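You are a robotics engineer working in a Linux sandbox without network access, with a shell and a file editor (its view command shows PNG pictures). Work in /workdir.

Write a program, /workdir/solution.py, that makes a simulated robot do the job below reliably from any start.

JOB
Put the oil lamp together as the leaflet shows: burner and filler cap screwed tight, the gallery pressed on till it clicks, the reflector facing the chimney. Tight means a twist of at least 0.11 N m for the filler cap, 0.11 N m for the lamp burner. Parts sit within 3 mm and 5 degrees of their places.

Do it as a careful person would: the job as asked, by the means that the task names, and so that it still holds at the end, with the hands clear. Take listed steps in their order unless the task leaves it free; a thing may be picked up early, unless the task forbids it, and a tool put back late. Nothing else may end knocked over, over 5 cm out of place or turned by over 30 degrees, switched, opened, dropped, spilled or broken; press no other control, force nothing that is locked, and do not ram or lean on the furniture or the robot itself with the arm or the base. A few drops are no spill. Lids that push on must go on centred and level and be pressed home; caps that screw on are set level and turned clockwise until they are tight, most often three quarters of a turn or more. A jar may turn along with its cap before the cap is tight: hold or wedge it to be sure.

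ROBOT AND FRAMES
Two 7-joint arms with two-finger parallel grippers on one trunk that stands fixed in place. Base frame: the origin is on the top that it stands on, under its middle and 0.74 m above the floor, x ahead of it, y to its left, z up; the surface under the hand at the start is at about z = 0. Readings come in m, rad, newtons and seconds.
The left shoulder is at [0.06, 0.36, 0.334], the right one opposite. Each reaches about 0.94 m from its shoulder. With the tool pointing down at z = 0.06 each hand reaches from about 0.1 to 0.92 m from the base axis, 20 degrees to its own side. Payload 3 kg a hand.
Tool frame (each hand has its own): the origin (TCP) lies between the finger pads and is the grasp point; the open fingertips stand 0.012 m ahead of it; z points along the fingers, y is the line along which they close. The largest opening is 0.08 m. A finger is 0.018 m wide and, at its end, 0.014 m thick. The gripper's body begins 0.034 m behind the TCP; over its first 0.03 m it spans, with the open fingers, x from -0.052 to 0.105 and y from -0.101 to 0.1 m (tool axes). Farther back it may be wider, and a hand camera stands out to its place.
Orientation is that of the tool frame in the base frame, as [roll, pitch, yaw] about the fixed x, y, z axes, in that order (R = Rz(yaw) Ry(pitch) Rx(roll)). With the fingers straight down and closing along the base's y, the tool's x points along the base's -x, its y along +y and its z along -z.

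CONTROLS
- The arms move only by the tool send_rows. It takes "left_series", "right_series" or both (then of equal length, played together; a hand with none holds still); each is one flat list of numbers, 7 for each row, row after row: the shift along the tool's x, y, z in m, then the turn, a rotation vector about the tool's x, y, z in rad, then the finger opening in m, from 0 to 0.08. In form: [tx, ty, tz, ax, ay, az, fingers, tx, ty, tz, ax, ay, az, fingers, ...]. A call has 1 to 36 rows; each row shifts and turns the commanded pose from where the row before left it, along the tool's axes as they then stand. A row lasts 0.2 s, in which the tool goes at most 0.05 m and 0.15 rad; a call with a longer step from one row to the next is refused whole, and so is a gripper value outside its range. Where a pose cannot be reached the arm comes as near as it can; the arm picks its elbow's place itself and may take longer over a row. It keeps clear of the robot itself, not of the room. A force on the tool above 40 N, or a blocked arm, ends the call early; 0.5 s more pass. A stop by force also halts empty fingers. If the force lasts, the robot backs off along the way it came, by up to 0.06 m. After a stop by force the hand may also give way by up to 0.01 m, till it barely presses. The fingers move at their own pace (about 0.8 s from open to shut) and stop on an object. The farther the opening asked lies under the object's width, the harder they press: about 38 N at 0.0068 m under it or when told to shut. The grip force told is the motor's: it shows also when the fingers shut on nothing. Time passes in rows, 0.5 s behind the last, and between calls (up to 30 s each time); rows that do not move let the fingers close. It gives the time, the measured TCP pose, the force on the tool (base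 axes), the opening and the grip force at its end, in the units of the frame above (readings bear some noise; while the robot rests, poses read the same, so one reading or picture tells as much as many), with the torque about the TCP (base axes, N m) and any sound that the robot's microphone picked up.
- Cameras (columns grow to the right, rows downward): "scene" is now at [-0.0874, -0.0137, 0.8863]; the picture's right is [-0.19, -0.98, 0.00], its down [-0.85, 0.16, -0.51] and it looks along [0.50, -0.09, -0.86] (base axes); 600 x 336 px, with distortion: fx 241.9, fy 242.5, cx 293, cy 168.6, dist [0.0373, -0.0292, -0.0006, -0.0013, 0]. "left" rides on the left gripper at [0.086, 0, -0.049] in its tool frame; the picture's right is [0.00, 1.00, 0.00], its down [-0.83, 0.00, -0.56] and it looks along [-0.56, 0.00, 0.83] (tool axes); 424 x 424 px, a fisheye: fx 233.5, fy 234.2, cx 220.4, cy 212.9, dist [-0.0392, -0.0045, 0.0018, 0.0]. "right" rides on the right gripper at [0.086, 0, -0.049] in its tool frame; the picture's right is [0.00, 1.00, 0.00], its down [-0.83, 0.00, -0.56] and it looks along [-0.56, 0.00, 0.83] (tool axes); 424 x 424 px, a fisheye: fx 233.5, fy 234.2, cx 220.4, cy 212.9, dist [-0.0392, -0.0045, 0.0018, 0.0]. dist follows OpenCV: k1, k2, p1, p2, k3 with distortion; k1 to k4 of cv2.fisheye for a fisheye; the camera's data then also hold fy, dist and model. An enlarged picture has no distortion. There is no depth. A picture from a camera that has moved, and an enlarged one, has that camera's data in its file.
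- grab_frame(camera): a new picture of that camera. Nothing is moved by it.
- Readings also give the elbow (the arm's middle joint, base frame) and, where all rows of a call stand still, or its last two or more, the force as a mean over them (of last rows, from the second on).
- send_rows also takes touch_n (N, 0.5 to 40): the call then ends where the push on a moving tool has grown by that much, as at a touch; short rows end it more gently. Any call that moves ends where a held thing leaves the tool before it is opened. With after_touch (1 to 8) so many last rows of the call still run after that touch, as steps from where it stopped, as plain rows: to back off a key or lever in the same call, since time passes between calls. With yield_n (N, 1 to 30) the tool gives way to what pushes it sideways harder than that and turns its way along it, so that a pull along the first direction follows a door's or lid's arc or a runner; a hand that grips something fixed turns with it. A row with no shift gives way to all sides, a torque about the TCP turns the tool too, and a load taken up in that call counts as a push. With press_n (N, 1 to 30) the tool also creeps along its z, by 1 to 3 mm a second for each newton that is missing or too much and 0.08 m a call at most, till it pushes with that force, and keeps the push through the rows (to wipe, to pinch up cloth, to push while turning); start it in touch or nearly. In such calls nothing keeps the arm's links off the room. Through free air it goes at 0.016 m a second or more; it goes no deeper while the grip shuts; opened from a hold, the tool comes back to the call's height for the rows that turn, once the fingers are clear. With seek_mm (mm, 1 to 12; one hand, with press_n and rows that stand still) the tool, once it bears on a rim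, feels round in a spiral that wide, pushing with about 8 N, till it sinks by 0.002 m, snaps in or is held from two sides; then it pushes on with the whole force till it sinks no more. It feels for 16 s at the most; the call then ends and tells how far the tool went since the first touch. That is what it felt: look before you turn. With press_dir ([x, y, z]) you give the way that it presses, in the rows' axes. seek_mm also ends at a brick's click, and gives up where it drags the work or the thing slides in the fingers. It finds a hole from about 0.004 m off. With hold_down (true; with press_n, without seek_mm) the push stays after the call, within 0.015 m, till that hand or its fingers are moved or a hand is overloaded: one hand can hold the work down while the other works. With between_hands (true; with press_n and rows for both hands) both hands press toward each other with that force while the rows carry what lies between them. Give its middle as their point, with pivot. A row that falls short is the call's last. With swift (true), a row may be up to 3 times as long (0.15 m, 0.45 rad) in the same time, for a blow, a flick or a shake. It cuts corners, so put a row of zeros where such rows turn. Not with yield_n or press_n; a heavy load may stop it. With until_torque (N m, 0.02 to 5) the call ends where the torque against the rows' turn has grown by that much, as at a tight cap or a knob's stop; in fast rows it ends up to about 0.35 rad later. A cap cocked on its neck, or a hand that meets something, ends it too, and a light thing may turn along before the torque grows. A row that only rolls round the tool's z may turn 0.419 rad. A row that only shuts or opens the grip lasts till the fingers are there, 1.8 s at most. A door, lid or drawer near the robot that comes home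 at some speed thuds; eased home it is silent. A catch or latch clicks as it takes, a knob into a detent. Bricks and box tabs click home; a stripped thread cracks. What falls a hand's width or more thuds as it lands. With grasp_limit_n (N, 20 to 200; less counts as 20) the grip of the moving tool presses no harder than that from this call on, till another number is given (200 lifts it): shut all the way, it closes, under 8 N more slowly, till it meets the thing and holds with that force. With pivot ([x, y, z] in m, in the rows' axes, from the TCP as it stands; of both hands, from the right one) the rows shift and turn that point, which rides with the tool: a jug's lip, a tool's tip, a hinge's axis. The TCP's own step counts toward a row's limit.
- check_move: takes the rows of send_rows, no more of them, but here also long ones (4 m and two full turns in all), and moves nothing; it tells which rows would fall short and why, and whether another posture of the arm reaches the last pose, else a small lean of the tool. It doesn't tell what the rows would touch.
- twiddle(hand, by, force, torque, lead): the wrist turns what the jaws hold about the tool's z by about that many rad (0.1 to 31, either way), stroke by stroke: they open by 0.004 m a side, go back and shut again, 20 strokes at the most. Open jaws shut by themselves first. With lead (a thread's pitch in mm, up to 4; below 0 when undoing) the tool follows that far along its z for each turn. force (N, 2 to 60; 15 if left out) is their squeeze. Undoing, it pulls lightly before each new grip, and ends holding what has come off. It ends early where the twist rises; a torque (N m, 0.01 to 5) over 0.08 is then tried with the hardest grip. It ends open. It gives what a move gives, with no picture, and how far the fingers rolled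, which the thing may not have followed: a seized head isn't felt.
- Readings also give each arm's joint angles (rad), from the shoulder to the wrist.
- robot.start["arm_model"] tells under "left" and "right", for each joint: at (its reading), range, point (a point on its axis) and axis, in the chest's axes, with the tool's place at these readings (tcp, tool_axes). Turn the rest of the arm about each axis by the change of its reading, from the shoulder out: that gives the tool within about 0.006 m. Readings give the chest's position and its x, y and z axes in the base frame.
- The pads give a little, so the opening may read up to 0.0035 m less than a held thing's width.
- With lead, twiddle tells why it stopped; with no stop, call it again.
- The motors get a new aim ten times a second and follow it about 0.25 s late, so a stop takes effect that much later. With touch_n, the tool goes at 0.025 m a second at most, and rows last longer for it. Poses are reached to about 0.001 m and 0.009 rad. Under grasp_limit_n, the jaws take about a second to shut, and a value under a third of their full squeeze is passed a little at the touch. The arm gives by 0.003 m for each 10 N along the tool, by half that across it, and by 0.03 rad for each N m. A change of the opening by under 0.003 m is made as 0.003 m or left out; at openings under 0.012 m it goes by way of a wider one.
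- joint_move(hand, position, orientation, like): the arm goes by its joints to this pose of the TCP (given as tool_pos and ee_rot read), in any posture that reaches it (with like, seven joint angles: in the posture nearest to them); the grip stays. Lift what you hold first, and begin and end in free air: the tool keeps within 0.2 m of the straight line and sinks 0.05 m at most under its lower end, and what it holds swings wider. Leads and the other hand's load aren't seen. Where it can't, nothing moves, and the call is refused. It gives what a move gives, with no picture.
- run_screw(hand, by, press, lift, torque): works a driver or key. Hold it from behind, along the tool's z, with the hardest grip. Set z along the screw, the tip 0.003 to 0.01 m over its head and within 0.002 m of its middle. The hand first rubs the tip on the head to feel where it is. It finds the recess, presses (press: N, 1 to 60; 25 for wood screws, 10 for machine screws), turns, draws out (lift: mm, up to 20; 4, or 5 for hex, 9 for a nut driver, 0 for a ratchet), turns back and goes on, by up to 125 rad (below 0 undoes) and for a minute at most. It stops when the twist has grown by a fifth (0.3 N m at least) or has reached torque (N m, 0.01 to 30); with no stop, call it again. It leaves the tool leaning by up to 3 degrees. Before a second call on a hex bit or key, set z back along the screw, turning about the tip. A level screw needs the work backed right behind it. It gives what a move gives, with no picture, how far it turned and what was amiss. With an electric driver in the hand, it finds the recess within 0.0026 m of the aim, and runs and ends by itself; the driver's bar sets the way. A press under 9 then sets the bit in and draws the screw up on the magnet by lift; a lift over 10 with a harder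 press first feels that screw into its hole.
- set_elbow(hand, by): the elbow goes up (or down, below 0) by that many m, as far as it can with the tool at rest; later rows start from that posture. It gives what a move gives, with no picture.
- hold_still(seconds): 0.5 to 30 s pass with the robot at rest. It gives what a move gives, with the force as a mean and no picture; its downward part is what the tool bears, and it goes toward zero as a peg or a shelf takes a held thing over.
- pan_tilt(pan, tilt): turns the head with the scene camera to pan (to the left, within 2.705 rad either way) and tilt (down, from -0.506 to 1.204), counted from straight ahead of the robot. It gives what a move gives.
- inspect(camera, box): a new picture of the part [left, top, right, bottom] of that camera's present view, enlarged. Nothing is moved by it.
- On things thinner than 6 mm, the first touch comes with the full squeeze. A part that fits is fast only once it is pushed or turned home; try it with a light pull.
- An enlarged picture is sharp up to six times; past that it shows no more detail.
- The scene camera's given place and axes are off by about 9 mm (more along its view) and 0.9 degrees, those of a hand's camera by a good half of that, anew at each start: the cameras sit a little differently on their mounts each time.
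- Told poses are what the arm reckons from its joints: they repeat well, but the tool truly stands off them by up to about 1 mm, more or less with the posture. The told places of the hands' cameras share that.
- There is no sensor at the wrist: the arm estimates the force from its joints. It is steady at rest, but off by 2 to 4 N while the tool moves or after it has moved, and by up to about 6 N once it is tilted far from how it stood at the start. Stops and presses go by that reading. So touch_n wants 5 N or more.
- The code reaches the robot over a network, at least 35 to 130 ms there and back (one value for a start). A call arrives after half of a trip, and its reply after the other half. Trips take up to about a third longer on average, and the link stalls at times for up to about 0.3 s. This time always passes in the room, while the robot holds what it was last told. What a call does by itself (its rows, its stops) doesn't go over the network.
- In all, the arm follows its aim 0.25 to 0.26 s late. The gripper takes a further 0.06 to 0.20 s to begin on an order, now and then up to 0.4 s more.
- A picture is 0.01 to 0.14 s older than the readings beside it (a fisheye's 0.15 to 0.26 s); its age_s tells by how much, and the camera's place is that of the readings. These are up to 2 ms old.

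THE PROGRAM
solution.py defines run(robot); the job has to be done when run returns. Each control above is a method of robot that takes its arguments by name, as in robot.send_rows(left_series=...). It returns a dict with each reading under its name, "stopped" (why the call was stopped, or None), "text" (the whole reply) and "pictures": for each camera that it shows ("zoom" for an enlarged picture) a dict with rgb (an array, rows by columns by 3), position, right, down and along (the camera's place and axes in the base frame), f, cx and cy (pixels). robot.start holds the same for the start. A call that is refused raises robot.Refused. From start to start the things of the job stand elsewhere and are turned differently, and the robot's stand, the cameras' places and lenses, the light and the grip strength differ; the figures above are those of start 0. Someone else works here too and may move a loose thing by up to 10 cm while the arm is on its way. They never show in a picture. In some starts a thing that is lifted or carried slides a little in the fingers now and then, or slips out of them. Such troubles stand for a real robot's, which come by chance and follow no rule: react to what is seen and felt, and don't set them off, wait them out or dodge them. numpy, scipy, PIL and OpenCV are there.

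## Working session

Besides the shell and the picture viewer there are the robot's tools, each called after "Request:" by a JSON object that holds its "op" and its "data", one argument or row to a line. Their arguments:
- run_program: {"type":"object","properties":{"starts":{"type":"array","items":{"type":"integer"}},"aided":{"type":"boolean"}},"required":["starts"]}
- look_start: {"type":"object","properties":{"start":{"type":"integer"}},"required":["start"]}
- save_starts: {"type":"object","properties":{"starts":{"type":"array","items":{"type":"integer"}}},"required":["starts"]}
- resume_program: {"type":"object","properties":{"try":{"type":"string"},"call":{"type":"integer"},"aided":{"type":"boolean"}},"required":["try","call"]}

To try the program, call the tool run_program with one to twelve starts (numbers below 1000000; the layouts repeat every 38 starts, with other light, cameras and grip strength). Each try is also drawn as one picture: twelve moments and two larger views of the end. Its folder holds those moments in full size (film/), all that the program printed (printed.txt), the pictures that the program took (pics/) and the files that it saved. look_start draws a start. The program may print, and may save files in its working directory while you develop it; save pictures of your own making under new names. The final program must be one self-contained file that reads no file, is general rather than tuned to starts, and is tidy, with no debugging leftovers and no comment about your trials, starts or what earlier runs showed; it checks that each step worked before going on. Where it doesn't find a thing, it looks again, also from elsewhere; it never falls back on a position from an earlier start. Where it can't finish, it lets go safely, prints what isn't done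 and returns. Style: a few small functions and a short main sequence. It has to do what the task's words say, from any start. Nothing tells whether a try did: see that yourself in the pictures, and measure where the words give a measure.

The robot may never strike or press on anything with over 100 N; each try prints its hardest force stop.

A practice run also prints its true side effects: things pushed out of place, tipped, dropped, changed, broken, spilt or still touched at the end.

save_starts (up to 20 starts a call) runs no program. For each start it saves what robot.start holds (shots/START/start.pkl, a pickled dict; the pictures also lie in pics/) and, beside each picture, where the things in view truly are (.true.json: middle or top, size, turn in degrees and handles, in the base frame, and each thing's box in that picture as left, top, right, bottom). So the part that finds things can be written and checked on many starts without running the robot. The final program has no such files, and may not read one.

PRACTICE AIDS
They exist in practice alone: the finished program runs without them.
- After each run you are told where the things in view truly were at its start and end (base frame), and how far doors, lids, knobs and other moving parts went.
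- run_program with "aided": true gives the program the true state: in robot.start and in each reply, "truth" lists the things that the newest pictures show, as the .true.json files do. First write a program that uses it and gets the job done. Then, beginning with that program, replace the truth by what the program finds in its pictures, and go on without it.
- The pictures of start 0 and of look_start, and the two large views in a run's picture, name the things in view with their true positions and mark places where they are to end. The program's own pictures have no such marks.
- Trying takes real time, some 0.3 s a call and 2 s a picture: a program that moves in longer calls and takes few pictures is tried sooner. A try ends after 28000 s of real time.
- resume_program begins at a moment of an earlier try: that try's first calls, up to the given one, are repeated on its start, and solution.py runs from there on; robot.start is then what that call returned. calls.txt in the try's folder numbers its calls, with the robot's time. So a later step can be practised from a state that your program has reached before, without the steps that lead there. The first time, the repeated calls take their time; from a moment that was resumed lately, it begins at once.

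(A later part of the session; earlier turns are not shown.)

```bash
cd /workdir && ls && wc -l src/*.py dev/*.py && cat src/a_head.py src/b_shapes.py src/c_fit.py
```

```text
alltruth.txt
dev
pics
runs
shots
solution.py
src
src_v1
start0
    77 src/a_head.py
   178 src/b_shapes.py
   185 src/c_fit.py
   114 src/d_arm.py
    46 src/e_parts.py
    98 src/f_robot.py
   145 src/g_cell.py
   151 src/h_look.py
   126 src/i_find.py
   170 src/j_job.py
    94 dev/aided.py
    47 dev/base.py
     3 dev/build.py
    32 dev/c1.py
    27 dev/d1.py
     9 dev/d2.py
     9 dev/d3.py
    12 dev/e1.py
    45 dev/e2.py
    55 dev/e3.py
    39 dev/e4.py
  1290 dev/lamp.py
    34 dev/m1.py
    33 dev/m2.py
    19 dev/m3.py
    21 dev/m4.py
    23 dev/m5.py
    45 dev/meas.py
    15 dev/mont.py
    78 dev/p1.py
    28 dev/p2.py
    41 dev/p3.py
    45 dev/p4.py
    78 dev/p5.py
   163 dev/p6.py
     5 dev/q1.py
     4 dev/q2.py
    11 dev/s1.py
    26 dev/s2.py
     8 dev/s3.py
    14 dev/s4.py
    18 dev/s5.py
     9 dev/s6.py
    24 dev/show.py
     7 dev/sub.py
    15 dev/t1.py
    22 dev/t2.py
     6 dev/t3.py
    48 dev/t4.py
    12 dev/t5.py
    15 dev/t6.py
    21 dev/t7.py
    10 dev/t8.py
    21 dev/top.py
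     7 dev/truth.py
    42 dev/tune.py
    49 dev/tune2.py
    12 dev/viz.py
     3 dev/wrap_aided.py
  3984 total
"""Put the oil lamp together as its leaflet shows.

Lengths are in millimetres and angles in radians; a pose is a 4 x 4 matrix in the base frame.
Things are found by colour and then measured by fitting the edges of their shapes to pictures.
"""
from contextlib import suppress
from copy import copy
from dataclasses import dataclass
from functools import cached_property
from itertools import islice, product

import cv2
import numpy as np
from numpy.linalg import inv, norm
from scipy.ndimage import gaussian_filter1d, map_coordinates
from scipy.sparse.csgraph import dijkstra
from scipy.spatial import ConvexHull
from scipy.spatial.distance import cdist
from scipy.spatial.transform import Rotation


class Trouble(Exception):
    """A step did not go as meant."""


# ---------------------------------------------------------------- poses

def pose(shift=(0, 0, 0), turn=(0, 0, 0)):
    """Pose, or stack of poses, from a shift and a rotation vector."""
    shift, turn = np.broadcast_arrays(np.asarray(shift, float), np.asarray(turn, float))
    result = np.tile(np.eye(4), shift.shape[:-1] + (1, 1))
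    matrices = Rotation.from_rotvec(turn.reshape(-1, 3).copy()).as_matrix()
    result[..., :3, :3] = matrices.reshape(shift.shape + (3,))
    result[..., :3, 3] = shift
    return result


def spin(axis, angle):
    """Turn about the x, y or z axis."""
    return pose(turn=np.multiply.outer(angle, np.eye(3)["xyz".index(axis)]))


def raised(frame, height):
    return pose((0, 0, height)) @ frame


def moved(frame, points):
    return points @ frame[..., :3, :3].swapaxes(-1, -2) + frame[..., None, :3, 3]


def nudged(start, pivot, change):
    """`start` after a shift and turn (six numbers) given in the frame `pivot`."""
    return pivot @ pose(change[..., :3], change[..., 3:]) @ inv(pivot) @ start


def rotation_vector(frame):
    return Rotation.from_matrix(frame[:3, :3]).as_rotvec()


def heading(frame):
    return np.arctan2(frame[1, 0], frame[0, 0])


def angle_between(a, b):
    return np.arctan2(norm(np.cross(a, b)), a @ b)


def along_polyline(corners, step):
    """Evenly spread points on a polyline, and its direction at each."""
    points, directions = [], []
    for a, b in zip(corners[:-1], corners[1:]):
        count = int(np.ceil(norm(b - a) / step))
        points.append(a + np.outer((np.arange(count) + 0.5) / count, b - a))
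        directions.append(np.tile((b - a) / norm(b - a), (count, 1)))
    return np.vstack(points), np.vstack(directions)


# ---------------------------------------------------------------- shapes

class Solid:
    """A flat outline (counter-clockwise) that is swept into a body and stands at `place`."""

    def __init__(self, outline, colour, place=np.eye(4)):
        self.outline = np.array([*outline, outline[0]], float)
        self.colour, self.place = colour, place
        self.corner = self.outline.min(0) - 1
        self.cell = np.ptp(self.outline, axis=0).max() / 800
        cells = ((self.outline - self.corner) / self.cell).round().astype(np.int32)
        mask = cv2.fillPoly(np.zeros(cells.max(0)[::-1] + 3, np.uint8), [cells], 1)
        self.mask = cv2.erode(mask, np.ones((3, 3), np.uint8)) > 0

    @cached_property
    def skin(self):
        """Points on its surface, in the frame of the shape that it belongs to."""
        return moved(self.place, self.surface(np.clip(np.ptp(self.outline, axis=0).max() / 12, 5, 15)))

    def in_outline(self, u, v):
        rows = np.clip((v - self.corner[1]) / self.cell + 0.5, 0, self.mask.shape[0] - 1)
        columns = np.clip((u - self.corner[0]) / self.cell + 0.5, 0, self.mask.shape[1] - 1)
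        return self.mask[rows.astype(int), columns.astype(int)]


class Turned(Solid):
    """An outline (r, z) turned about z. `rims` are the circles (r, z) that show as edges."""

    def __init__(self, outline, colour, rims=(), place=np.eye(4)):
        super().__init__(outline, colour, place)
        self.rims = rims

    def contains(self, points):
        return self.in_outline(np.hypot(points[..., 0], points[..., 1]) + self.cell * 2, points[..., 2])

    @staticmethod
    def circle(radius, height, step):
        angle = np.linspace(0, 2 * np.pi, int(2 * np.pi * radius / step) + 6, endpoint=False)
        cos, sin = np.cos(angle), np.sin(angle)
        return np.c_[radius * cos, radius * sin, height + 0 * cos], np.c_[-sin, cos, 0 * cos]

    def surface(self, step):
        rings = np.vstack([self.outline, along_polyline(self.outline, step)[0]])
        return np.vstack([self.circle(r, z, step)[0] for r, z in rings])

    def edges(self, eye, step):
        """Points and directions of the rims and of the outline as seen from `eye`."""
        found = [self.circle(r, z, step) for r, z in self.rims]
        sides = np.diff(self.outline, axis=0)[:, ::-1] * (1, -1)
        for corner, *normals in zip(self.outline[1:], sides, np.roll(sides, -1, axis=0)):
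            if corner[0] > 0 and all(norm(corner - rim) > 0.5 for rim in self.rims):
                points, directions = self.circle(*corner, step)
                facing = np.c_[points[:, :2] @ eye[:2] / corner[0] - corner[0], eye[2] - points[:, 2]] @ np.transpose(normals)
                found.append((points[facing.prod(1) < 0], directions[facing.prod(1) < 0]))
        (r, z), (dr, dz) = (a.T for a in along_polyline(self.outline, step))
        cosine = (r + dr / np.maximum(dz, 1e-6) * (eye[2] - z)) / np.hypot(*eye[:2])
        grazed = (abs(cosine) < 1) & (dz > 0.1)
        r, z, dr, dz, cosine = (a[grazed] for a in (r, z, dr, dz, cosine))
        for side in (-1, 1):
            angle = np.arctan2(eye[1], eye[0]) + side * np.arccos(cosine)
            cos, sin = np.cos(angle), np.sin(angle)
            found.append((np.c_[r * cos, r * sin, z], np.c_[dr * cos, dr * sin, dz]))
        return found


class Prism(Solid):
    """An outline (x, z) drawn out along y from `front` to `back`."""

    def __init__(self, outline, front, back, colour, place=np.eye(4)):
        super().__init__(outline, colour, place)
        self.front, self.back = front, back

    def contains(self, points):
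        x, y, z = np.moveaxis(points, -1, 0)
        return self.in_outline(x, z) & (y > self.front + 0.1) & (y < self.back - 0.1)

    def surface(self, step):
        ring = np.vstack([self.outline, along_polyline(self.outline, step)[0]])
        layers = np.linspace(self.front, self.back, int((self.back - self.front) / step) + 2)
        return np.vstack([np.insert(ring, 1, y, axis=1) for y in layers])

    def edges(self, eye, step):
        ends = [np.insert(self.outline, 1, y, axis=1) for y in (self.front, self.back)]
        lines = ends + [np.array(pair) for pair in zip(ends[0][1:], ends[1][1:])]
        return [along_polyline(line, step) for line in lines]


def box(x, y, z, colour, place=np.eye(4)):
    return Prism([(x[0], z[0]), (x[1], z[0]), (x[1], z[1]), (x[0], z[1])], *y, colour, place)


class Shape:
    """A thing made of solids."""

    def __init__(self, *solids):
        self.solids = solids

    def plus(self, other, place):
        """This shape with another one fixed to it."""
        added = [copy(solid) for solid in other.solids]
        for solid in added:
            solid.skin, solid.place = moved(place, solid.skin), place @ solid.place
        return Shape(*self.solids, *added)

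    @cached_property
    def surface(self):
        return np.vstack([solid.skin for solid in self.solids])

    @cached_property
    def bounds(self):
        """Lowest and highest corner of each solid."""
        return [(solid.skin.min(0), solid.skin.max(0)) for solid in self.solids]

    @cached_property
    def middle(self):
        return (self.surface.min(0) + self.surface.max(0)) / 2

    @cached_property
    def radius(self):
        return norm(self.surface - self.middle, axis=1).max()

    def hides(self, points):
        """Which of the points lie inside opaque material."""
        inside = np.zeros(points.shape[:-1], bool)
        near = norm(points - self.middle, axis=-1) < self.radius + 1
        for solid in self.solids:
            if solid.colour != "glass":
                inside[near] |= solid.contains(moved(inv(solid.place), points[near]))
        return inside

    def edges(self, eye, step):
        found = [(moved(s.place, points), directions @ s.place[:3, :3].T) for s in self.solids
                 for points, directions in s.edges(moved(inv(s.place), eye)[0], step)]
        return [np.vstack(column) for column in zip(*found)]


NECK = pose((57.9, 0, 0))
SLOT = pose((0, 86.6, 0))
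FONT = Shape(
    Turned([(0, 0), (78, 0), (79.7, 3), (79.6, 50.2), (79, 53.6), (77.7, 55.4), (74, 56.8), (0, 62)], "red"),
    Turned([(10.3, 60), (16.45, 60), (16.45, 77.3), (10.3, 77.6)], "brass", [(16.45, 77.3), (10.3, 77.6)]),
    Turned([(4.05, 60), (5.9, 60), (5.9, 111.8), (4.05, 111.8)], "brass", [(5.65, 111.8), (4.05, 111.8)]),
    Turned([(7.8, 56), (11.4, 56), (11.4, 77.3), (7.8, 77.6)], "brass", [(11.4, 77.3), (7.8, 77.6)], NECK),
    Prism([(-16, -7.5), (16, -7.5), (16, 6.9), (12.1, 6.9), (12.1, -3.5), (-12.1, -3.5), (-12.1, 6.9), (-16, 6.9)],
          -51.6, -6, "brass", SLOT @ spin("x", -np.pi / 2)),
    box((-16, 16), (3.5, 6.9), (6, 51.6), "brass", SLOT),
    Turned([(0, 80), (1.4, 80), (1.4, 103.5), (7.4, 103.5), (7.4, 107.4), (0, 107.4)], "brass",
           [(7.4, 103.5), (7.4, 107.4)], spin("z", 3.578) @ pose((0, 0, 44)) @ spin("y", np.pi / 2)))
SIEVE = Shape(Turned(
    [(0, 0), (5.4, 0), (7.4, 3), (7.4, 13), (10.75, 13), (10.75, 22), (6.95, 22), (6.95, 13.5), (0, 13.5)],
    "steel", [(5.4, 0), (10.75, 13), (10.75, 22), (6.95, 22)]))
CAP = Shape(Turned(
    [(12.2, 0), (15.87, 0), (15.87, 23.9), (12, 25.4), (0, 26), (0, 22), (12.2, 22)],
    "brass", [(12.2, 0), (15.87, 0), (15.87, 22), (15.87, 23.9)]))
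WICK = Shape(
    Turned([(6.45, 0), (8.4, 0), (9.55, 1.5), (9.55, 67), (6.45, 67)], "brass", [(6.45, 0), (8.4, 0)]),
    Turned([(6.45, 67), (9.62, 67), (9.62, 82), (6.45, 82)], "steel", [(9.62, 66.8), (9.42, 82), (6.45, 82)]))
BURNER = Shape(Turned(
    [(17, 0), (22.85, 0), (22.85, 26), (15.9, 26), (15.9, 44), (10.35, 44), (10.35, 16), (17, 16)],
    "brass", [(17, 0), (22.85, 0), (22.85, 16), (22.8, 26), (15.9, 26), (15.85, 44), (10.35, 44)]))
SPREADER = Shape(Turned(
    [(0, 0), (2.1, 0), (3.55, 2), (3.55, 14), (9, 14), (9, 27), (6.5, 28), (0, 28)],
    "brass", [(2.1, 0), (9, 14), (9, 27)]))
GALLERY = Shape(Turned(
    [(16.4, 0), (29.07, 0), (29.07, 14.4), (27, 14.4), (25, 10), (25, 5), (16.4, 5)],
    "steel", [(16.4, 0), (29.07, 0), (29.07, 5), (29.07, 14.4), (16.4, 5)]))
CHIMNEY = Shape(Turned(
    [(0, 0), (24.5, 0), (24.5, 24), (34.4, 55), (34.4, 68.5), (21, 118), (21, 150), (0, 150)],
    "glass", [(24.5, 0), (21, 150), (18.85, 150)]))
DISC = pose((0, -4.6, 135))
REFLECTOR = Shape(
    Prism([(-8, 0), (8, 0), (11, 4.5), (11, 152), (-11, 152), (-11, 4.5)], -2.5, 2.5, "brass"),
    Prism([(50 * np.cos(a), 50 * np.sin(a)) for a in np.arange(16) * np.pi / 8], -2.1, 2.1, "mirror", DISC))
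BLOCK = Shape(box((-45, 45), (-35, 35), (0, 36), "wood"))
RACK = Shape(box((-95, 95), (-30, 30), (0, 16), "wood"))
LEAFLET = Shape(Prism([(-96, 0), (96, 0), (57, 265)], -210, 210, "paper"))


# ---------------------------------------------------------------- fitting shapes to pictures

def camera_pose(picture):
    axes = np.c_[picture["right"], picture["down"], picture["along"]]
    return pose(1000 * np.array(picture["position"]), Rotation.from_matrix(axes).as_rotvec())


def view_of(picture, correction=np.eye(4), screens=()):
    centre = np.array([picture["cx"], picture["cy"]])
    return View(picture["rgb"], picture["f"], centre, camera_pose(picture) @ correction, screens)


class View:
    """A picture without distortion. `screens` are the (shape, pose) pairs that may hide things in it."""

    def __init__(self, rgb, focal, centre, place, screens=()):
        self.rgb, self.focal, self.centre, self.pose, self.screens = rgb, focal, centre, place, list(screens)
        self.size = np.array(rgb.shape[1::-1])

    @property
    def eye(self):
        return self.pose[:3, 3]

    def reduced(self, scale):
        """The same view with fewer pixels."""
        if scale >= 1:
            return self
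        rgb = cv2.resize(self.rgb, None, fx=scale, fy=scale, interpolation=cv2.INTER_AREA)
        return View(rgb, self.focal * scale, (self.centre + 0.5) * scale - 0.5, self.pose, self.screens)

    def around(self, pixels, margin):
        """The part of the view that holds these pixels."""
        low, high = (pixels.min(0) - margin).clip(0).astype(int), (pixels.max(0) + margin).astype(int)
        return View(self.rgb[low[1]:high[1], low[0]:high[0]], self.focal, self.centre - low, self.pose, self.screens)

    def project(self, points):
        local = (points - self.eye) @ self.pose[:3, :3]
        return self.centre + self.focal * local[..., :2] / np.maximum(local[..., 2:], 1)

    def covers(self, pixels):
        return ((pixels > 3) & (pixels < self.size - 4)).all(-1)

    def on_level(self, pixel, height):
        """The point at that height that shows at this pixel."""
        ray = self.pose[:3, :3] @ np.r_[(pixel - self.centre) / self.focal, 1]
        return self.eye + ray * (height - self.eye[2]) / ray[2]

    def pixel_size(self, points):
        return np.median((points - self.eye) @ self.pose[:3, 2]) / self.focal

    def sees(self, points, shape, place):
        """Which of these points of a placed shape are in the picture and not hidden."""
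        rays = self.eye - points
        length = norm(rays, axis=1, keepdims=True)
        steps = 0.5 + np.linspace(0, 1, 90) ** 2 * np.minimum(length - 25, 200)
        samples = points[:, None] + steps[..., None] * (rays / length)[:, None]
        seen = self.covers(self.project(points))
        for screen, where in [(shape, place)] + [s for s in self.screens if s[0] is not shape]:
            seen[seen] = ~screen.hides(moved(inv(where), samples[seen])).any(1)
        return seen

    def edges(self, shape, place, spacing=4):
        """The visible edge points of a placed shape (in its own frame) and their normals in the picture."""
        step = spacing * self.pixel_size(moved(place, shape.middle))
        points, directions = shape.edges(moved(inv(place), self.eye)[0], step)
        seen = self.sees(moved(place, points), shape, place)
        points, directions = points[seen], directions[seen]
        tangents = self.project(moved(place, points + 0.1 * directions)) - self.project(moved(place, points))
        return points, tangents[:, ::-1] * (1, -1) / (norm(tangents, axis=1, keepdims=True) + 1e-9)

    @cached_property
    def strengths(self):
        """Edge strength for each of 12 directions of the normal."""
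        smooth = cv2.GaussianBlur(np.sqrt(self.rgb.astype(np.float32) + 4), (0, 0), 1.0)
        gx, gy = (cv2.Sobel(smooth, cv2.CV_32F, *order) / 8 for order in ((1, 0), (0, 1)))
        xx, xy, yy = (gx * gx).sum(2), (gx * gy).sum(2), (gy * gy).sum(2)
        across = np.sqrt(np.abs([xx * c * c + 2 * xy * c * s + yy * s * s for c, s in
                                 ((np.cos(a), np.sin(a)) for a in np.arange(12) * np.pi / 12)], dtype=np.float32))
        return np.maximum(across - np.roll(across, 6, axis=0), 0)

    @cached_property
    def support(self):
        """From 0 to 1: how well an edge is borne out at or next to each pixel."""
        return np.array([cv2.GaussianBlur(s * s / (s * s + 0.12 ** 2), (0, 0), 1.0) for s in self.strengths])

    @staticmethod
    def direction_index(normals):
        return np.round(np.arctan2(normals[:, 1], normals[:, 0]) * 12 / np.pi).astype(int) % 12

    def score(self, points, normals, places):
        """Mean support of the edges, for each of a stack of poses."""
        pixels = self.project(moved(places, points))
        u, v = np.moveaxis(np.clip(pixels + 0.5, 0, self.size - 1).astype(int), -1, 0)
        return (self.support[self.direction_index(normals), v, u] * self.covers(pixels)).sum(-1) / max(len(points), 20)

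    def match(self, shape, place, reach):
        """Pair the shape's edge points with the picture's nearest strong edges."""
        points, normals = self.edges(shape, place)
        unit = max(0.6, 0.15 / self.pixel_size(moved(place, shape.middle)))
        offsets = np.linspace(-reach, reach, 61) * unit
        probes = self.project(moved(place, points))[:, None] + offsets[:, None] * normals[:, None]
        layers = np.broadcast_to(self.direction_index(normals)[:, None], probes.shape[:2])
        profile = map_coordinates(self.strengths, [layers, probes[..., 1], probes[..., 0]], order=1)
        profile = gaussian_filter1d(profile, 15 / (reach * unit), axis=1, mode="nearest")
        peaks = (profile[:, 1:-1] > profile[:, :-2]) & (profile[:, 1:-1] >= profile[:, 2:])
        merit = peaks * profile[:, 1:-1] * np.exp(-(offsets[1:-1] / (reach * unit)) ** 2)
        best, strength = merit.argmax(1) + 1, merit.max(1, initial=0)
        weights = strength ** 2 / (strength ** 2 + 0.1 ** 2) / unit
        return points, probes[np.arange(len(points)), best], normals * weights[:, None]

    def misfit(self, matches, place):
        points, pixels, normals = matches
        return ((self.project(moved(place, points)) - pixels) * normals).sum(1)


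def robust_solve(misfits, spread, change, rounds=3):
    """Least squares that discounts stray edges; `spread` is each unknown's expected size."""
    steps = np.diag(spread)[spread > 0]
    for _ in range(rounds):
        misfit = misfits(change)
        slopes = np.array([misfits(change + 1e-3 * step) - misfit for step in steps]) * 1e3
        weighted = slopes * 0.1 / (1 + misfit ** 2)
        pull = weighted @ misfit + change[spread > 0] / spread[spread > 0]
        change = change - np.linalg.solve(weighted @ slopes.T + np.eye(len(steps)), pull) @ steps
    return change


def search(view, shape, guess, span, pivot=None, tries=15000):
    """The best-supported pose on ever finer grids that reach `span` (shift, turn) around the guess."""
    pivot, span = guess if pivot is None else pivot, np.array(span, float)
    while True:
        points, normals = view.edges(shape, guess, 8)
        if len(points) < 10:
            return guess
        pixels = view.project(moved(nudged(guess, pivot, 1e-3 * np.eye(7, 6)), points))
        reach = 1000 * span * norm(pixels[:6] - pixels[6], axis=2).mean(1)
        step = max(2.0, (np.prod(2 * reach[reach > 0]) / tries) ** (1 / (reach > 0).sum()))
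        counts = np.ceil(reach / step).astype(int)
        places = nudged(guess, pivot, np.array(list(product(*map(np.linspace, -span, span, 2 * counts + 1)))))
        coarse = view.reduced(2 / step)
        scores = np.concatenate([coarse.score(points, normals, part) for part in np.array_split(places, 10)])
        best = places[scores.argmax()]
        if step == 2:
            return best
        guess, pivot, span = best, best @ inv(guess) @ pivot, span * np.minimum(1.5 / np.maximum(counts, 1), 0.7)


def refine(views, shape, guess, spread, pivot=None, start=None):
    """The pose near the guess whose edges lie best on the pictures' edges."""
    pivot = guess if pivot is None else pivot
    offset = np.eye(4) if start is None else inv(pivot) @ start @ inv(guess) @ pivot
    change, spread = np.r_[offset[:3, 3], rotation_vector(offset)], np.array(spread, float)
    for reach in (6, 4, 3, 2.5):
        matches = [view.match(shape, nudged(guess, pivot, change), reach) for view in views]

        def misfits(x):
            place = nudged(guess, pivot, x)
            return np.concatenate([view.misfit(m, place) for view, m in zip(views, matches)])
        change = robust_solve(misfits, spread, change)
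    return nudged(guess, pivot, change)


def agreement(view, shape, place):
    return float(view.score(*view.edges(shape, place), place))


def calibrate(views, shape, places):
    """The camera's offset from its told place, and the shape's pose, from views around it.

    `places` are the poses that fit each view alone."""
    spread, change = np.array([6, 6, 6, 0.015, 0.015, 0.015, 15, 15, 0.3, 0, 0, 0.1]), np.zeros(12)
    anchor, told = pose((*places[0][:2, 3], 0), (0, 0, heading(places[0]))), [view.pose for view in views]

    def misfits(x):
        for view, camera in zip(views, told):
            view.pose = camera @ pose(x[:3], x[3:6])
        return np.concatenate([view.misfit(m, anchor @ pose(x[6:9], x[9:])) for view, m in zip(views, matches)])
    for rounds in (12, 4, 4):
        matches = [view.match(shape, place, 2.5) for view, place in zip(views, places)]
        change = robust_solve(misfits, spread, change, rounds)
        misfits(change)
        places = [anchor @ pose(change[6:9], change[9:])] * len(views)
    return pose(change[:3], change[3:6]), places[0]
```

```bash
cd /workdir && cat src/d_arm.py src/e_parts.py src/f_robot.py
```

```text
# ---------------------------------------------------------------- the arms' geometry

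SHOULDER = np.array([60.0, -360.0, 334.0])
LIMITS = np.array([(-2.86, 2.86), (-1.72, 1.72), (-2.86, 2.86), (0.11, 3.03), (-2.86, 2.86), (-0.57, 3.12),
                   (-3.64, 2.07)])
EASY = np.array([0.4, 0.2, 0, 2.0, 0, 0.9, -0.6])
DOWN = spin("y", np.pi)
CAMERA = pose((86, 0, -48.7)) @ spin("y", -0.5974) @ spin("z", np.pi / 2)


def mirrored(frame, side):
    """The left arm (side 1) is the right one (side -1) in a mirror."""
    mirror = np.diag([1, -side, 1, 1])
    return mirror @ frame @ mirror


def link_frames(joints, side):
    """Frames of the upper arm, the forearm, the wrist and the tool."""
    q = np.moveaxis(joints, -1, 0)
    upper = pose(SHOULDER) @ spin("z", q[0]) @ spin("y", q[1]) @ spin("z", q[2])
    fore = upper @ pose((82.5, 0, 316)) @ spin("y", q[3])
    wrist = fore @ pose((-82.5, 0, 384)) @ spin("z", q[4]) @ spin("y", q[5])
    tool = wrist @ pose((-88, 0, 207)) @ spin("z", q[6])
    return mirrored(np.stack([upper, fore, wrist, tool]), side)


def postures(tool, side):
    """Joint angles that put the tool at this pose, for a range of angles of the last joint."""
    tool = mirrored(tool, side)
    x, y, _ = moved(inv(tool), SHOULDER)[0]
    q7 = (np.linspace(0, 2 * np.pi, 200, endpoint=False) - np.arctan2(y, x) + 4) % (2 * np.pi) - 4
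    q7, branch = (a.ravel() for a in np.meshgrid(q7, (-1, 1)))
    wrist = tool @ spin("z", -q7) @ pose((88, 0, -207))
    reach = wrist[:, :3, 3] - SHOULDER
    upper, fore = np.hypot(82.5, 316), np.hypot(82.5, 384)
    with np.errstate(invalid="ignore"):
        bend = np.arccos(((reach ** 2).sum(1) - upper ** 2 - fore ** 2) / (2 * upper * fore))
        q4 = bend + np.arctan2(82.5, 316) + np.arctan2(82.5, 384)
        a, b = 82.5 * np.cos(q4) - 316 * np.sin(q4) - 82.5, 82.5 * np.sin(q4) + 316 * np.cos(q4) + 384
        x, y, z = np.einsum("nji,nj->in", wrist[:, :3, :3], reach)
        q5 = np.arctan2(-y / a, branch * np.sqrt(1 - (y / a) ** 2))
    q6 = (np.arctan2(a * np.cos(q5), b) - np.arctan2(x, z) + 1) % (2 * np.pi) - 1
    q4, q5, q6, q7, wrist = (v[np.isfinite(q6)] for v in (q4, q5, q6, q7, wrist))
    ball = wrist @ spin("y", -q6) @ spin("z", -q5) @ spin("y", -q4)
    found = np.vstack([np.c_[np.arctan2(s * ball[:, 1, 2], s * ball[:, 0, 2]), s * np.arccos(ball[:, 2, 2].clip(-1, 1)),
                             np.arctan2(s * ball[:, 2, 1], -s * ball[:, 2, 0]), q4, q5, q6, q7] for s in (-1, 1)])
    return found[((found > LIMITS[:, 0]) & (found < LIMITS[:, 1])).all(1)]


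def strain(joints):
    """How awkward a posture is: twisted, or near the joints' limits."""
    room = np.minimum(joints - LIMITS[:, 0], LIMITS[:, 1] - joints)
    return (joints - EASY) ** 2 @ (0.05, 0.02, 0.3, 0.02, 0.3, 0.02, 0.03) + (3 * np.exp(-room / 0.1)).sum(-1)


def nearest_posture(tool, side, like=None):
    """The easiest posture for this pose, near `like` if that is given; None if out of reach."""
    found = postures(tool, side)
    if len(found):
        return found[np.argmin(strain(found) + (0 if like is None else 3 * ((found - like) ** 2).sum(1)))]


# ---------------------------------------------------------------- keeping clear

UPPER, FORE, WRIST, TOOL = range(4)
ARM_BOXES = [
    (UPPER, (0, 0, 230), (82, 0, 316), 70), (FORE, (0, -35, 0), (0, 35, 0), 70), (FORE, (-82, 0, 60), (-82, 0, 384), 62),
    (WRIST, (0, -65, 0), (0, 65, 0), 58), (WRIST, (-88, 0, -35), (-88, 0, 60), 52),
    (TOOL, (-32, -101, -105), (32, 101, -34), 0), (TOOL, (-54, -20, -100), (112, 20, -39), 0)]
FIXTURES = [
    ((-65, 0, 0), (23, 0, 0), 46), ((-65, 0, 55), (23, 0, 55), 46), ((-10, 0, 90), (-90, 0, 900), 32),
    *[((60, y, 0), (60, y, 334), 72) for y in (-360, 360)], *[((-60, y, 0), (50, y, 0), 100) for y in (-360, 360)]]


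def finger_boxes(narrow, wide):
    """Rounded boxes (link, low corner, high corner, radius) that hold the fingers between two openings."""
    return [(TOOL, (-x, min(ys), z[0]), (x, max(ys), z[1]), 0)
            for x, thick, z in ((9, 15, (-8, 12)), (11, 27, (-34, -8))) for sign in (-1, 1)
            for ys in [(sign * narrow / 2, sign * (wide / 2 + thick))]]


def balls(points, radius=0):
    return np.c_[points, np.full(len(points), radius)]


def rod(a, b, radius):
    return balls(np.linspace(a, b, int(norm(np.subtract(a, b)) / 25) + 2), radius)


def arm_balls(joints, side):
    frames = link_frames(joints, side)
    hand = [(TOOL, (0, -70, -60), (0, 70, -60), 55), (TOOL, (-20, 0, -70), (85, 0, -70), 45),
            (TOOL, (0, -40, -15), (0, 40, -15), 32), (UPPER, (0, 0, 0), (0, 0, 230), 65)]
    shoulder = mirrored(pose(SHOULDER) @ spin("z", joints[0]), side)
    return np.vstack([rod(*moved(frames[link], np.array([a, b])), r) for link, a, b, r in ARM_BOXES[:5] + hand]
                     + [rod(*moved(shoulder, np.array([(0, 0, z), (0, y, 0)])), 58) for y in (-75, 75) for z in (-130, 130)]
                     + [rod(shoulder[:3, 3] * (1, 1, 0), shoulder[:3, 3], 65)])


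def gap(frames, boxes, obstacles):
    """Least distance of the boxes from the obstacles (x, y, z, radius), the table and the walls, per posture."""
    gaps = np.full(frames.shape[1], 50.0)
    for link, low, high, radius in boxes:
        frame = frames[link] if np.isscalar(link) else frames[TOOL] @ link
        middle, half = np.add(high, low) / 2, np.subtract(high, low) / 2
        centres, axes = moved(frame, middle[None])[:, 0], frame[:, :3, :3]
        (x, y, z), (dx, dy, dz) = centres.T, (abs(axes) @ half + radius).T
        gaps = np.min([gaps, z - dz, 745 - x - dx, 775 - abs(y) - dy], axis=0)
        posture, near = np.nonzero(cdist(centres, obstacles[:, :3]) < obstacles[:, 3] + norm(half) + radius + 50)
        local = np.einsum("ni,nij->nj", obstacles[near, :3] - centres[posture], axes[posture])
        np.minimum.at(gaps, posture, norm(np.maximum(abs(local) - half, 0), axis=1) - obstacles[near, 3] - radius)
    return gaps


# ---------------------------------------------------------------- the parts

@dataclass(eq=False)
class Part:
    """`seat` is its place on the font, which it nears from `entry` above. The fingers take it where it is
    `width` wide and stay above its height `floor`."""
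    name: str
    shape: Shape
    seat: np.ndarray
    entry: float
    width: float
    floor: float
    fastening: str = ""
    rest: float = 0

    def tilts(self):
        """How far the tool may lean about the line between the pads, each with what speaks against it."""
        if self.shape is REFLECTOR:
            return [(-0.9, 0), (-1.05, 0), (0.9, 0.1), (0.75, 0.1), (-0.75, 0.2), (-1.2, 0.8), (1.05, 1.2), (1.2, 2)]
        return [(0, 0), (0.3, 2.5), (0.6, 3.5), (0.8, 4.5), (0.95, 5), (1.1, 6)]

    def grips(self, tilt):
        """Poses of the tool in the part's frame, leaning to either side."""
        if self.shape is REFLECTOR:
            return DISC @ spin("z", np.array([0, np.pi])) @ spin("y", tilt) @ pose((0, 0, 41)) @ DOWN
        leans = spin("y", np.unique([-tilt, tilt]))
        return raised(leans, self.floor + 9 * (np.cos(tilt) + np.sin(tilt))) @ pose((0, 0, 3)) @ DOWN

    def turns(self):
        """The turns about its axis that leave it looking the same."""
        return spin("z", np.zeros(1) if self.shape is REFLECTOR else np.arange(24) * np.pi / 12)


ROUND = (SIEVE, CAP, WICK, BURNER, SPREADER, GALLERY, CHIMNEY)
HOLDERS = {REFLECTOR: (BLOCK, pose((0, 0, 4))), WICK: (RACK, pose((-70, 0, 4)))}
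PARTS = [
    Part("filler sieve", SIEVE, raised(NECK, 64.6), 13, 22, 14),
    Part("filler cap", CAP, raised(NECK, 65.6), 21, 32, 12, "screw", 6),
    Part("wick", WICK, pose((0, 0, 30)), 82, 19, 64),
    Part("burner", BURNER, pose((0, 0, 62.6)), 50, 32, 30, "screw", 6.5),
    Part("flame spreader", SPREADER, pose((0, 0, 98)), 14, 18, 15.5),
    Part("gallery", GALLERY, pose((0, 0, 88.6)), 38, 58, 2.5, "click", 4),
    Part("chimney", CHIMNEY, pose((0, 0, 93.6)), 33, 42, 126),
    Part("reflector", REFLECTOR, raised(SLOT, 16), 36, 4.4, 0)]


# ---------------------------------------------------------------- driving an arm

class Arm:
    """One arm with its gripper and camera. `grip` is the pose of the `held` part in the tool's frame."""

    def __init__(self, robot, name, side):
        self.robot, self.name, self.side = robot, name, side
        self.lens = robot.start["pictures"][name]
        self.correction = np.eye(4)
        self.held = self.grip = None
        self.opening, self.heard, self.failures = 80, "", []
        self.bias, self.looks = np.zeros(3), 0
        self.read(robot.start)

    def read(self, reply):
        position, angles, self.joints, width, self.force, self.torque = (
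            np.array(reply[f"{self.name}_{key}"])
            for key in ("tool_pos", "ee_rot", "joint angles", "width", "wrist_force", "ft_torque"))
        self.told = 1000 * position
        self.tool = pose(self.told + self.bias, Rotation.from_euler("xyz", angles).as_rotvec())
        self.width, self.settled = 1000 * width, False
        self.heard += str(reply.get("heard", ""))
        note(self, reply)  # DBG
        return reply

    def boxes(self):
        """The arm, its fingers and what they hold, as rounded boxes."""
        load = [] if self.held is None else [(self.grip, *corners, 0) for corners in self.held.shape.bounds]
        return ARM_BOXES + finger_boxes(self.width, self.width) + load

    def doubt(self, joints):
        """What speaks against postures because the arm failed to reach ones like them."""
        return sum(4 * np.exp(-((joints - failed) ** 2).sum(-1)) for failed in self.failures)

    def follow(self, poses, **options):
        """One row to each pose in turn, counted from where the tool stands."""
        steps = [inv(a) @ b for a, b in zip([self.tool, *poses], poses)]
        series = [float(n) for s in steps for n in (*s[:3, 3] / 1000, *rotation_vector(s), self.opening / 1000)]
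        reply = self.read(self.robot.send_rows(**{f"{self.name}_series": series}, **options))
        if not reply["stopped"] and "press_n" not in options and norm((self.tool - poses[-1])[:3, 3]) < 3:
            self.tool = poses[-1]
        return reply

    def glide(self, goal, step=25, **options):
        """Go straight to a nearby pose."""
        shift, turn = goal[:3, 3] - self.tool[:3, 3], rotation_vector(inv(self.tool) @ goal)
        shares = np.linspace(0, 1, min(int(max(norm(shift) / step, norm(turn) / 0.12)), 35) + 2)[1:, None]
        return self.follow(pose(shares * shift) @ self.tool @ pose(turn=shares * turn), **options)

    def swing(self, goal, halvings=4):
        """Go to a posture by the joints, in shorter stages where the robot declines a long one."""
        path = link_frames(np.linspace(self.joints, goal, 9), self.side)[TOOL]
        tips, tool, reply = path[:, :3, 3], path[-1], None
        bulge = norm(tips - np.linspace(tips[0], tips[-1], 9), axis=1).max()
        if bulge < 130 and tips[:, 2].min() > tips[[0, -1], 2].min() - 30:
            print('    swing', STATE['n'] + 1, self.name, self.joints, '->', goal, tool[:3, 3].round(), STATE.get('clock'))  # DBG
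            with suppress(self.robot.Refused):
                reply = self.read(self.robot.joint_move(
                    hand=self.name, position=(tool[:3, 3] / 1000).tolist(), like=goal.tolist(),
                    orientation=Rotation.from_matrix(tool[:3, :3]).as_euler("xyz").tolist()))
            if reply is None: print('  REFUSED', self.name, goal, tool[:3, 3])  # DBG
        if reply is None and halvings and abs(goal - self.joints).max() > 0.3:
            self.swing((self.joints + goal) / 2, halvings - 1)
            return self.swing(goal, halvings - 1)
        reply = reply or self.glide(tool)
        if reply["stopped"] or norm((self.tool - tool)[:3, 3]) > 8:
            self.failures.append(goal)
            raise Trouble(reply["stopped"] or "the arm does not get there")

    def roll(self, angle, **options):
        """Turn about the tool's own axis."""
        return self.follow([self.tool @ spin("z", a) for a in np.linspace(0, angle, int(abs(angle) / 0.4) + 2)[1:]], **options)

    def set_fingers(self, opening, **options):
        self.opening = min(opening, 80)
        return self.follow([self.tool], **options)

    def look(self, points, margin, screens=()):
        """An enlarged view of these points and a margin around them."""
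        if not self.settled:
            self.read(self.robot.hold_still(seconds=0.5))
        local = moved(inv(self.tool @ CAMERA @ self.correction), np.atleast_2d(points))
        aside = norm(local[:, :2], axis=1) + 1e-9
        angle = np.arctan2(aside, local[:, 2])
        scale = self.lens["f"] * angle * (1 + self.lens["dist"][0] * angle ** 2 + self.lens["dist"][1] * angle ** 4)
        pixels = local[:, :2] * (scale / aside)[:, None] + (self.lens["cx"], self.lens["cy"])
        limit = len(self.lens["rgb"])
        half = np.clip(np.ptp(pixels, axis=0).max() / 2 + margin * self.lens["f"] / norm(local, axis=1).mean(), 32, limit / 2)
        middle = np.clip((pixels.min(0) + pixels.max(0)) / 2, half, limit - half)
        box_ = np.r_[middle - half, middle + half].round().astype(int).tolist()
        picture = self.robot.inspect(camera=self.name, box=box_)["pictures"]["zoom"]
        self.tool, self.settled, self.looks = camera_pose(picture) @ inv(CAMERA), True, self.looks + 1
        self.bias += (self.tool[:3, 3] - self.told - self.bias) / self.looks
        fingers = Shape(*[box(*zip(low, high), "black") for _, low, high, _ in finger_boxes(self.width, self.width)])
        load = [] if self.held is None else [(self.held.shape, self.tool @ self.grip)]
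        return view_of(picture, self.correction, [*screens, *load, (fingers, self.tool)])
```

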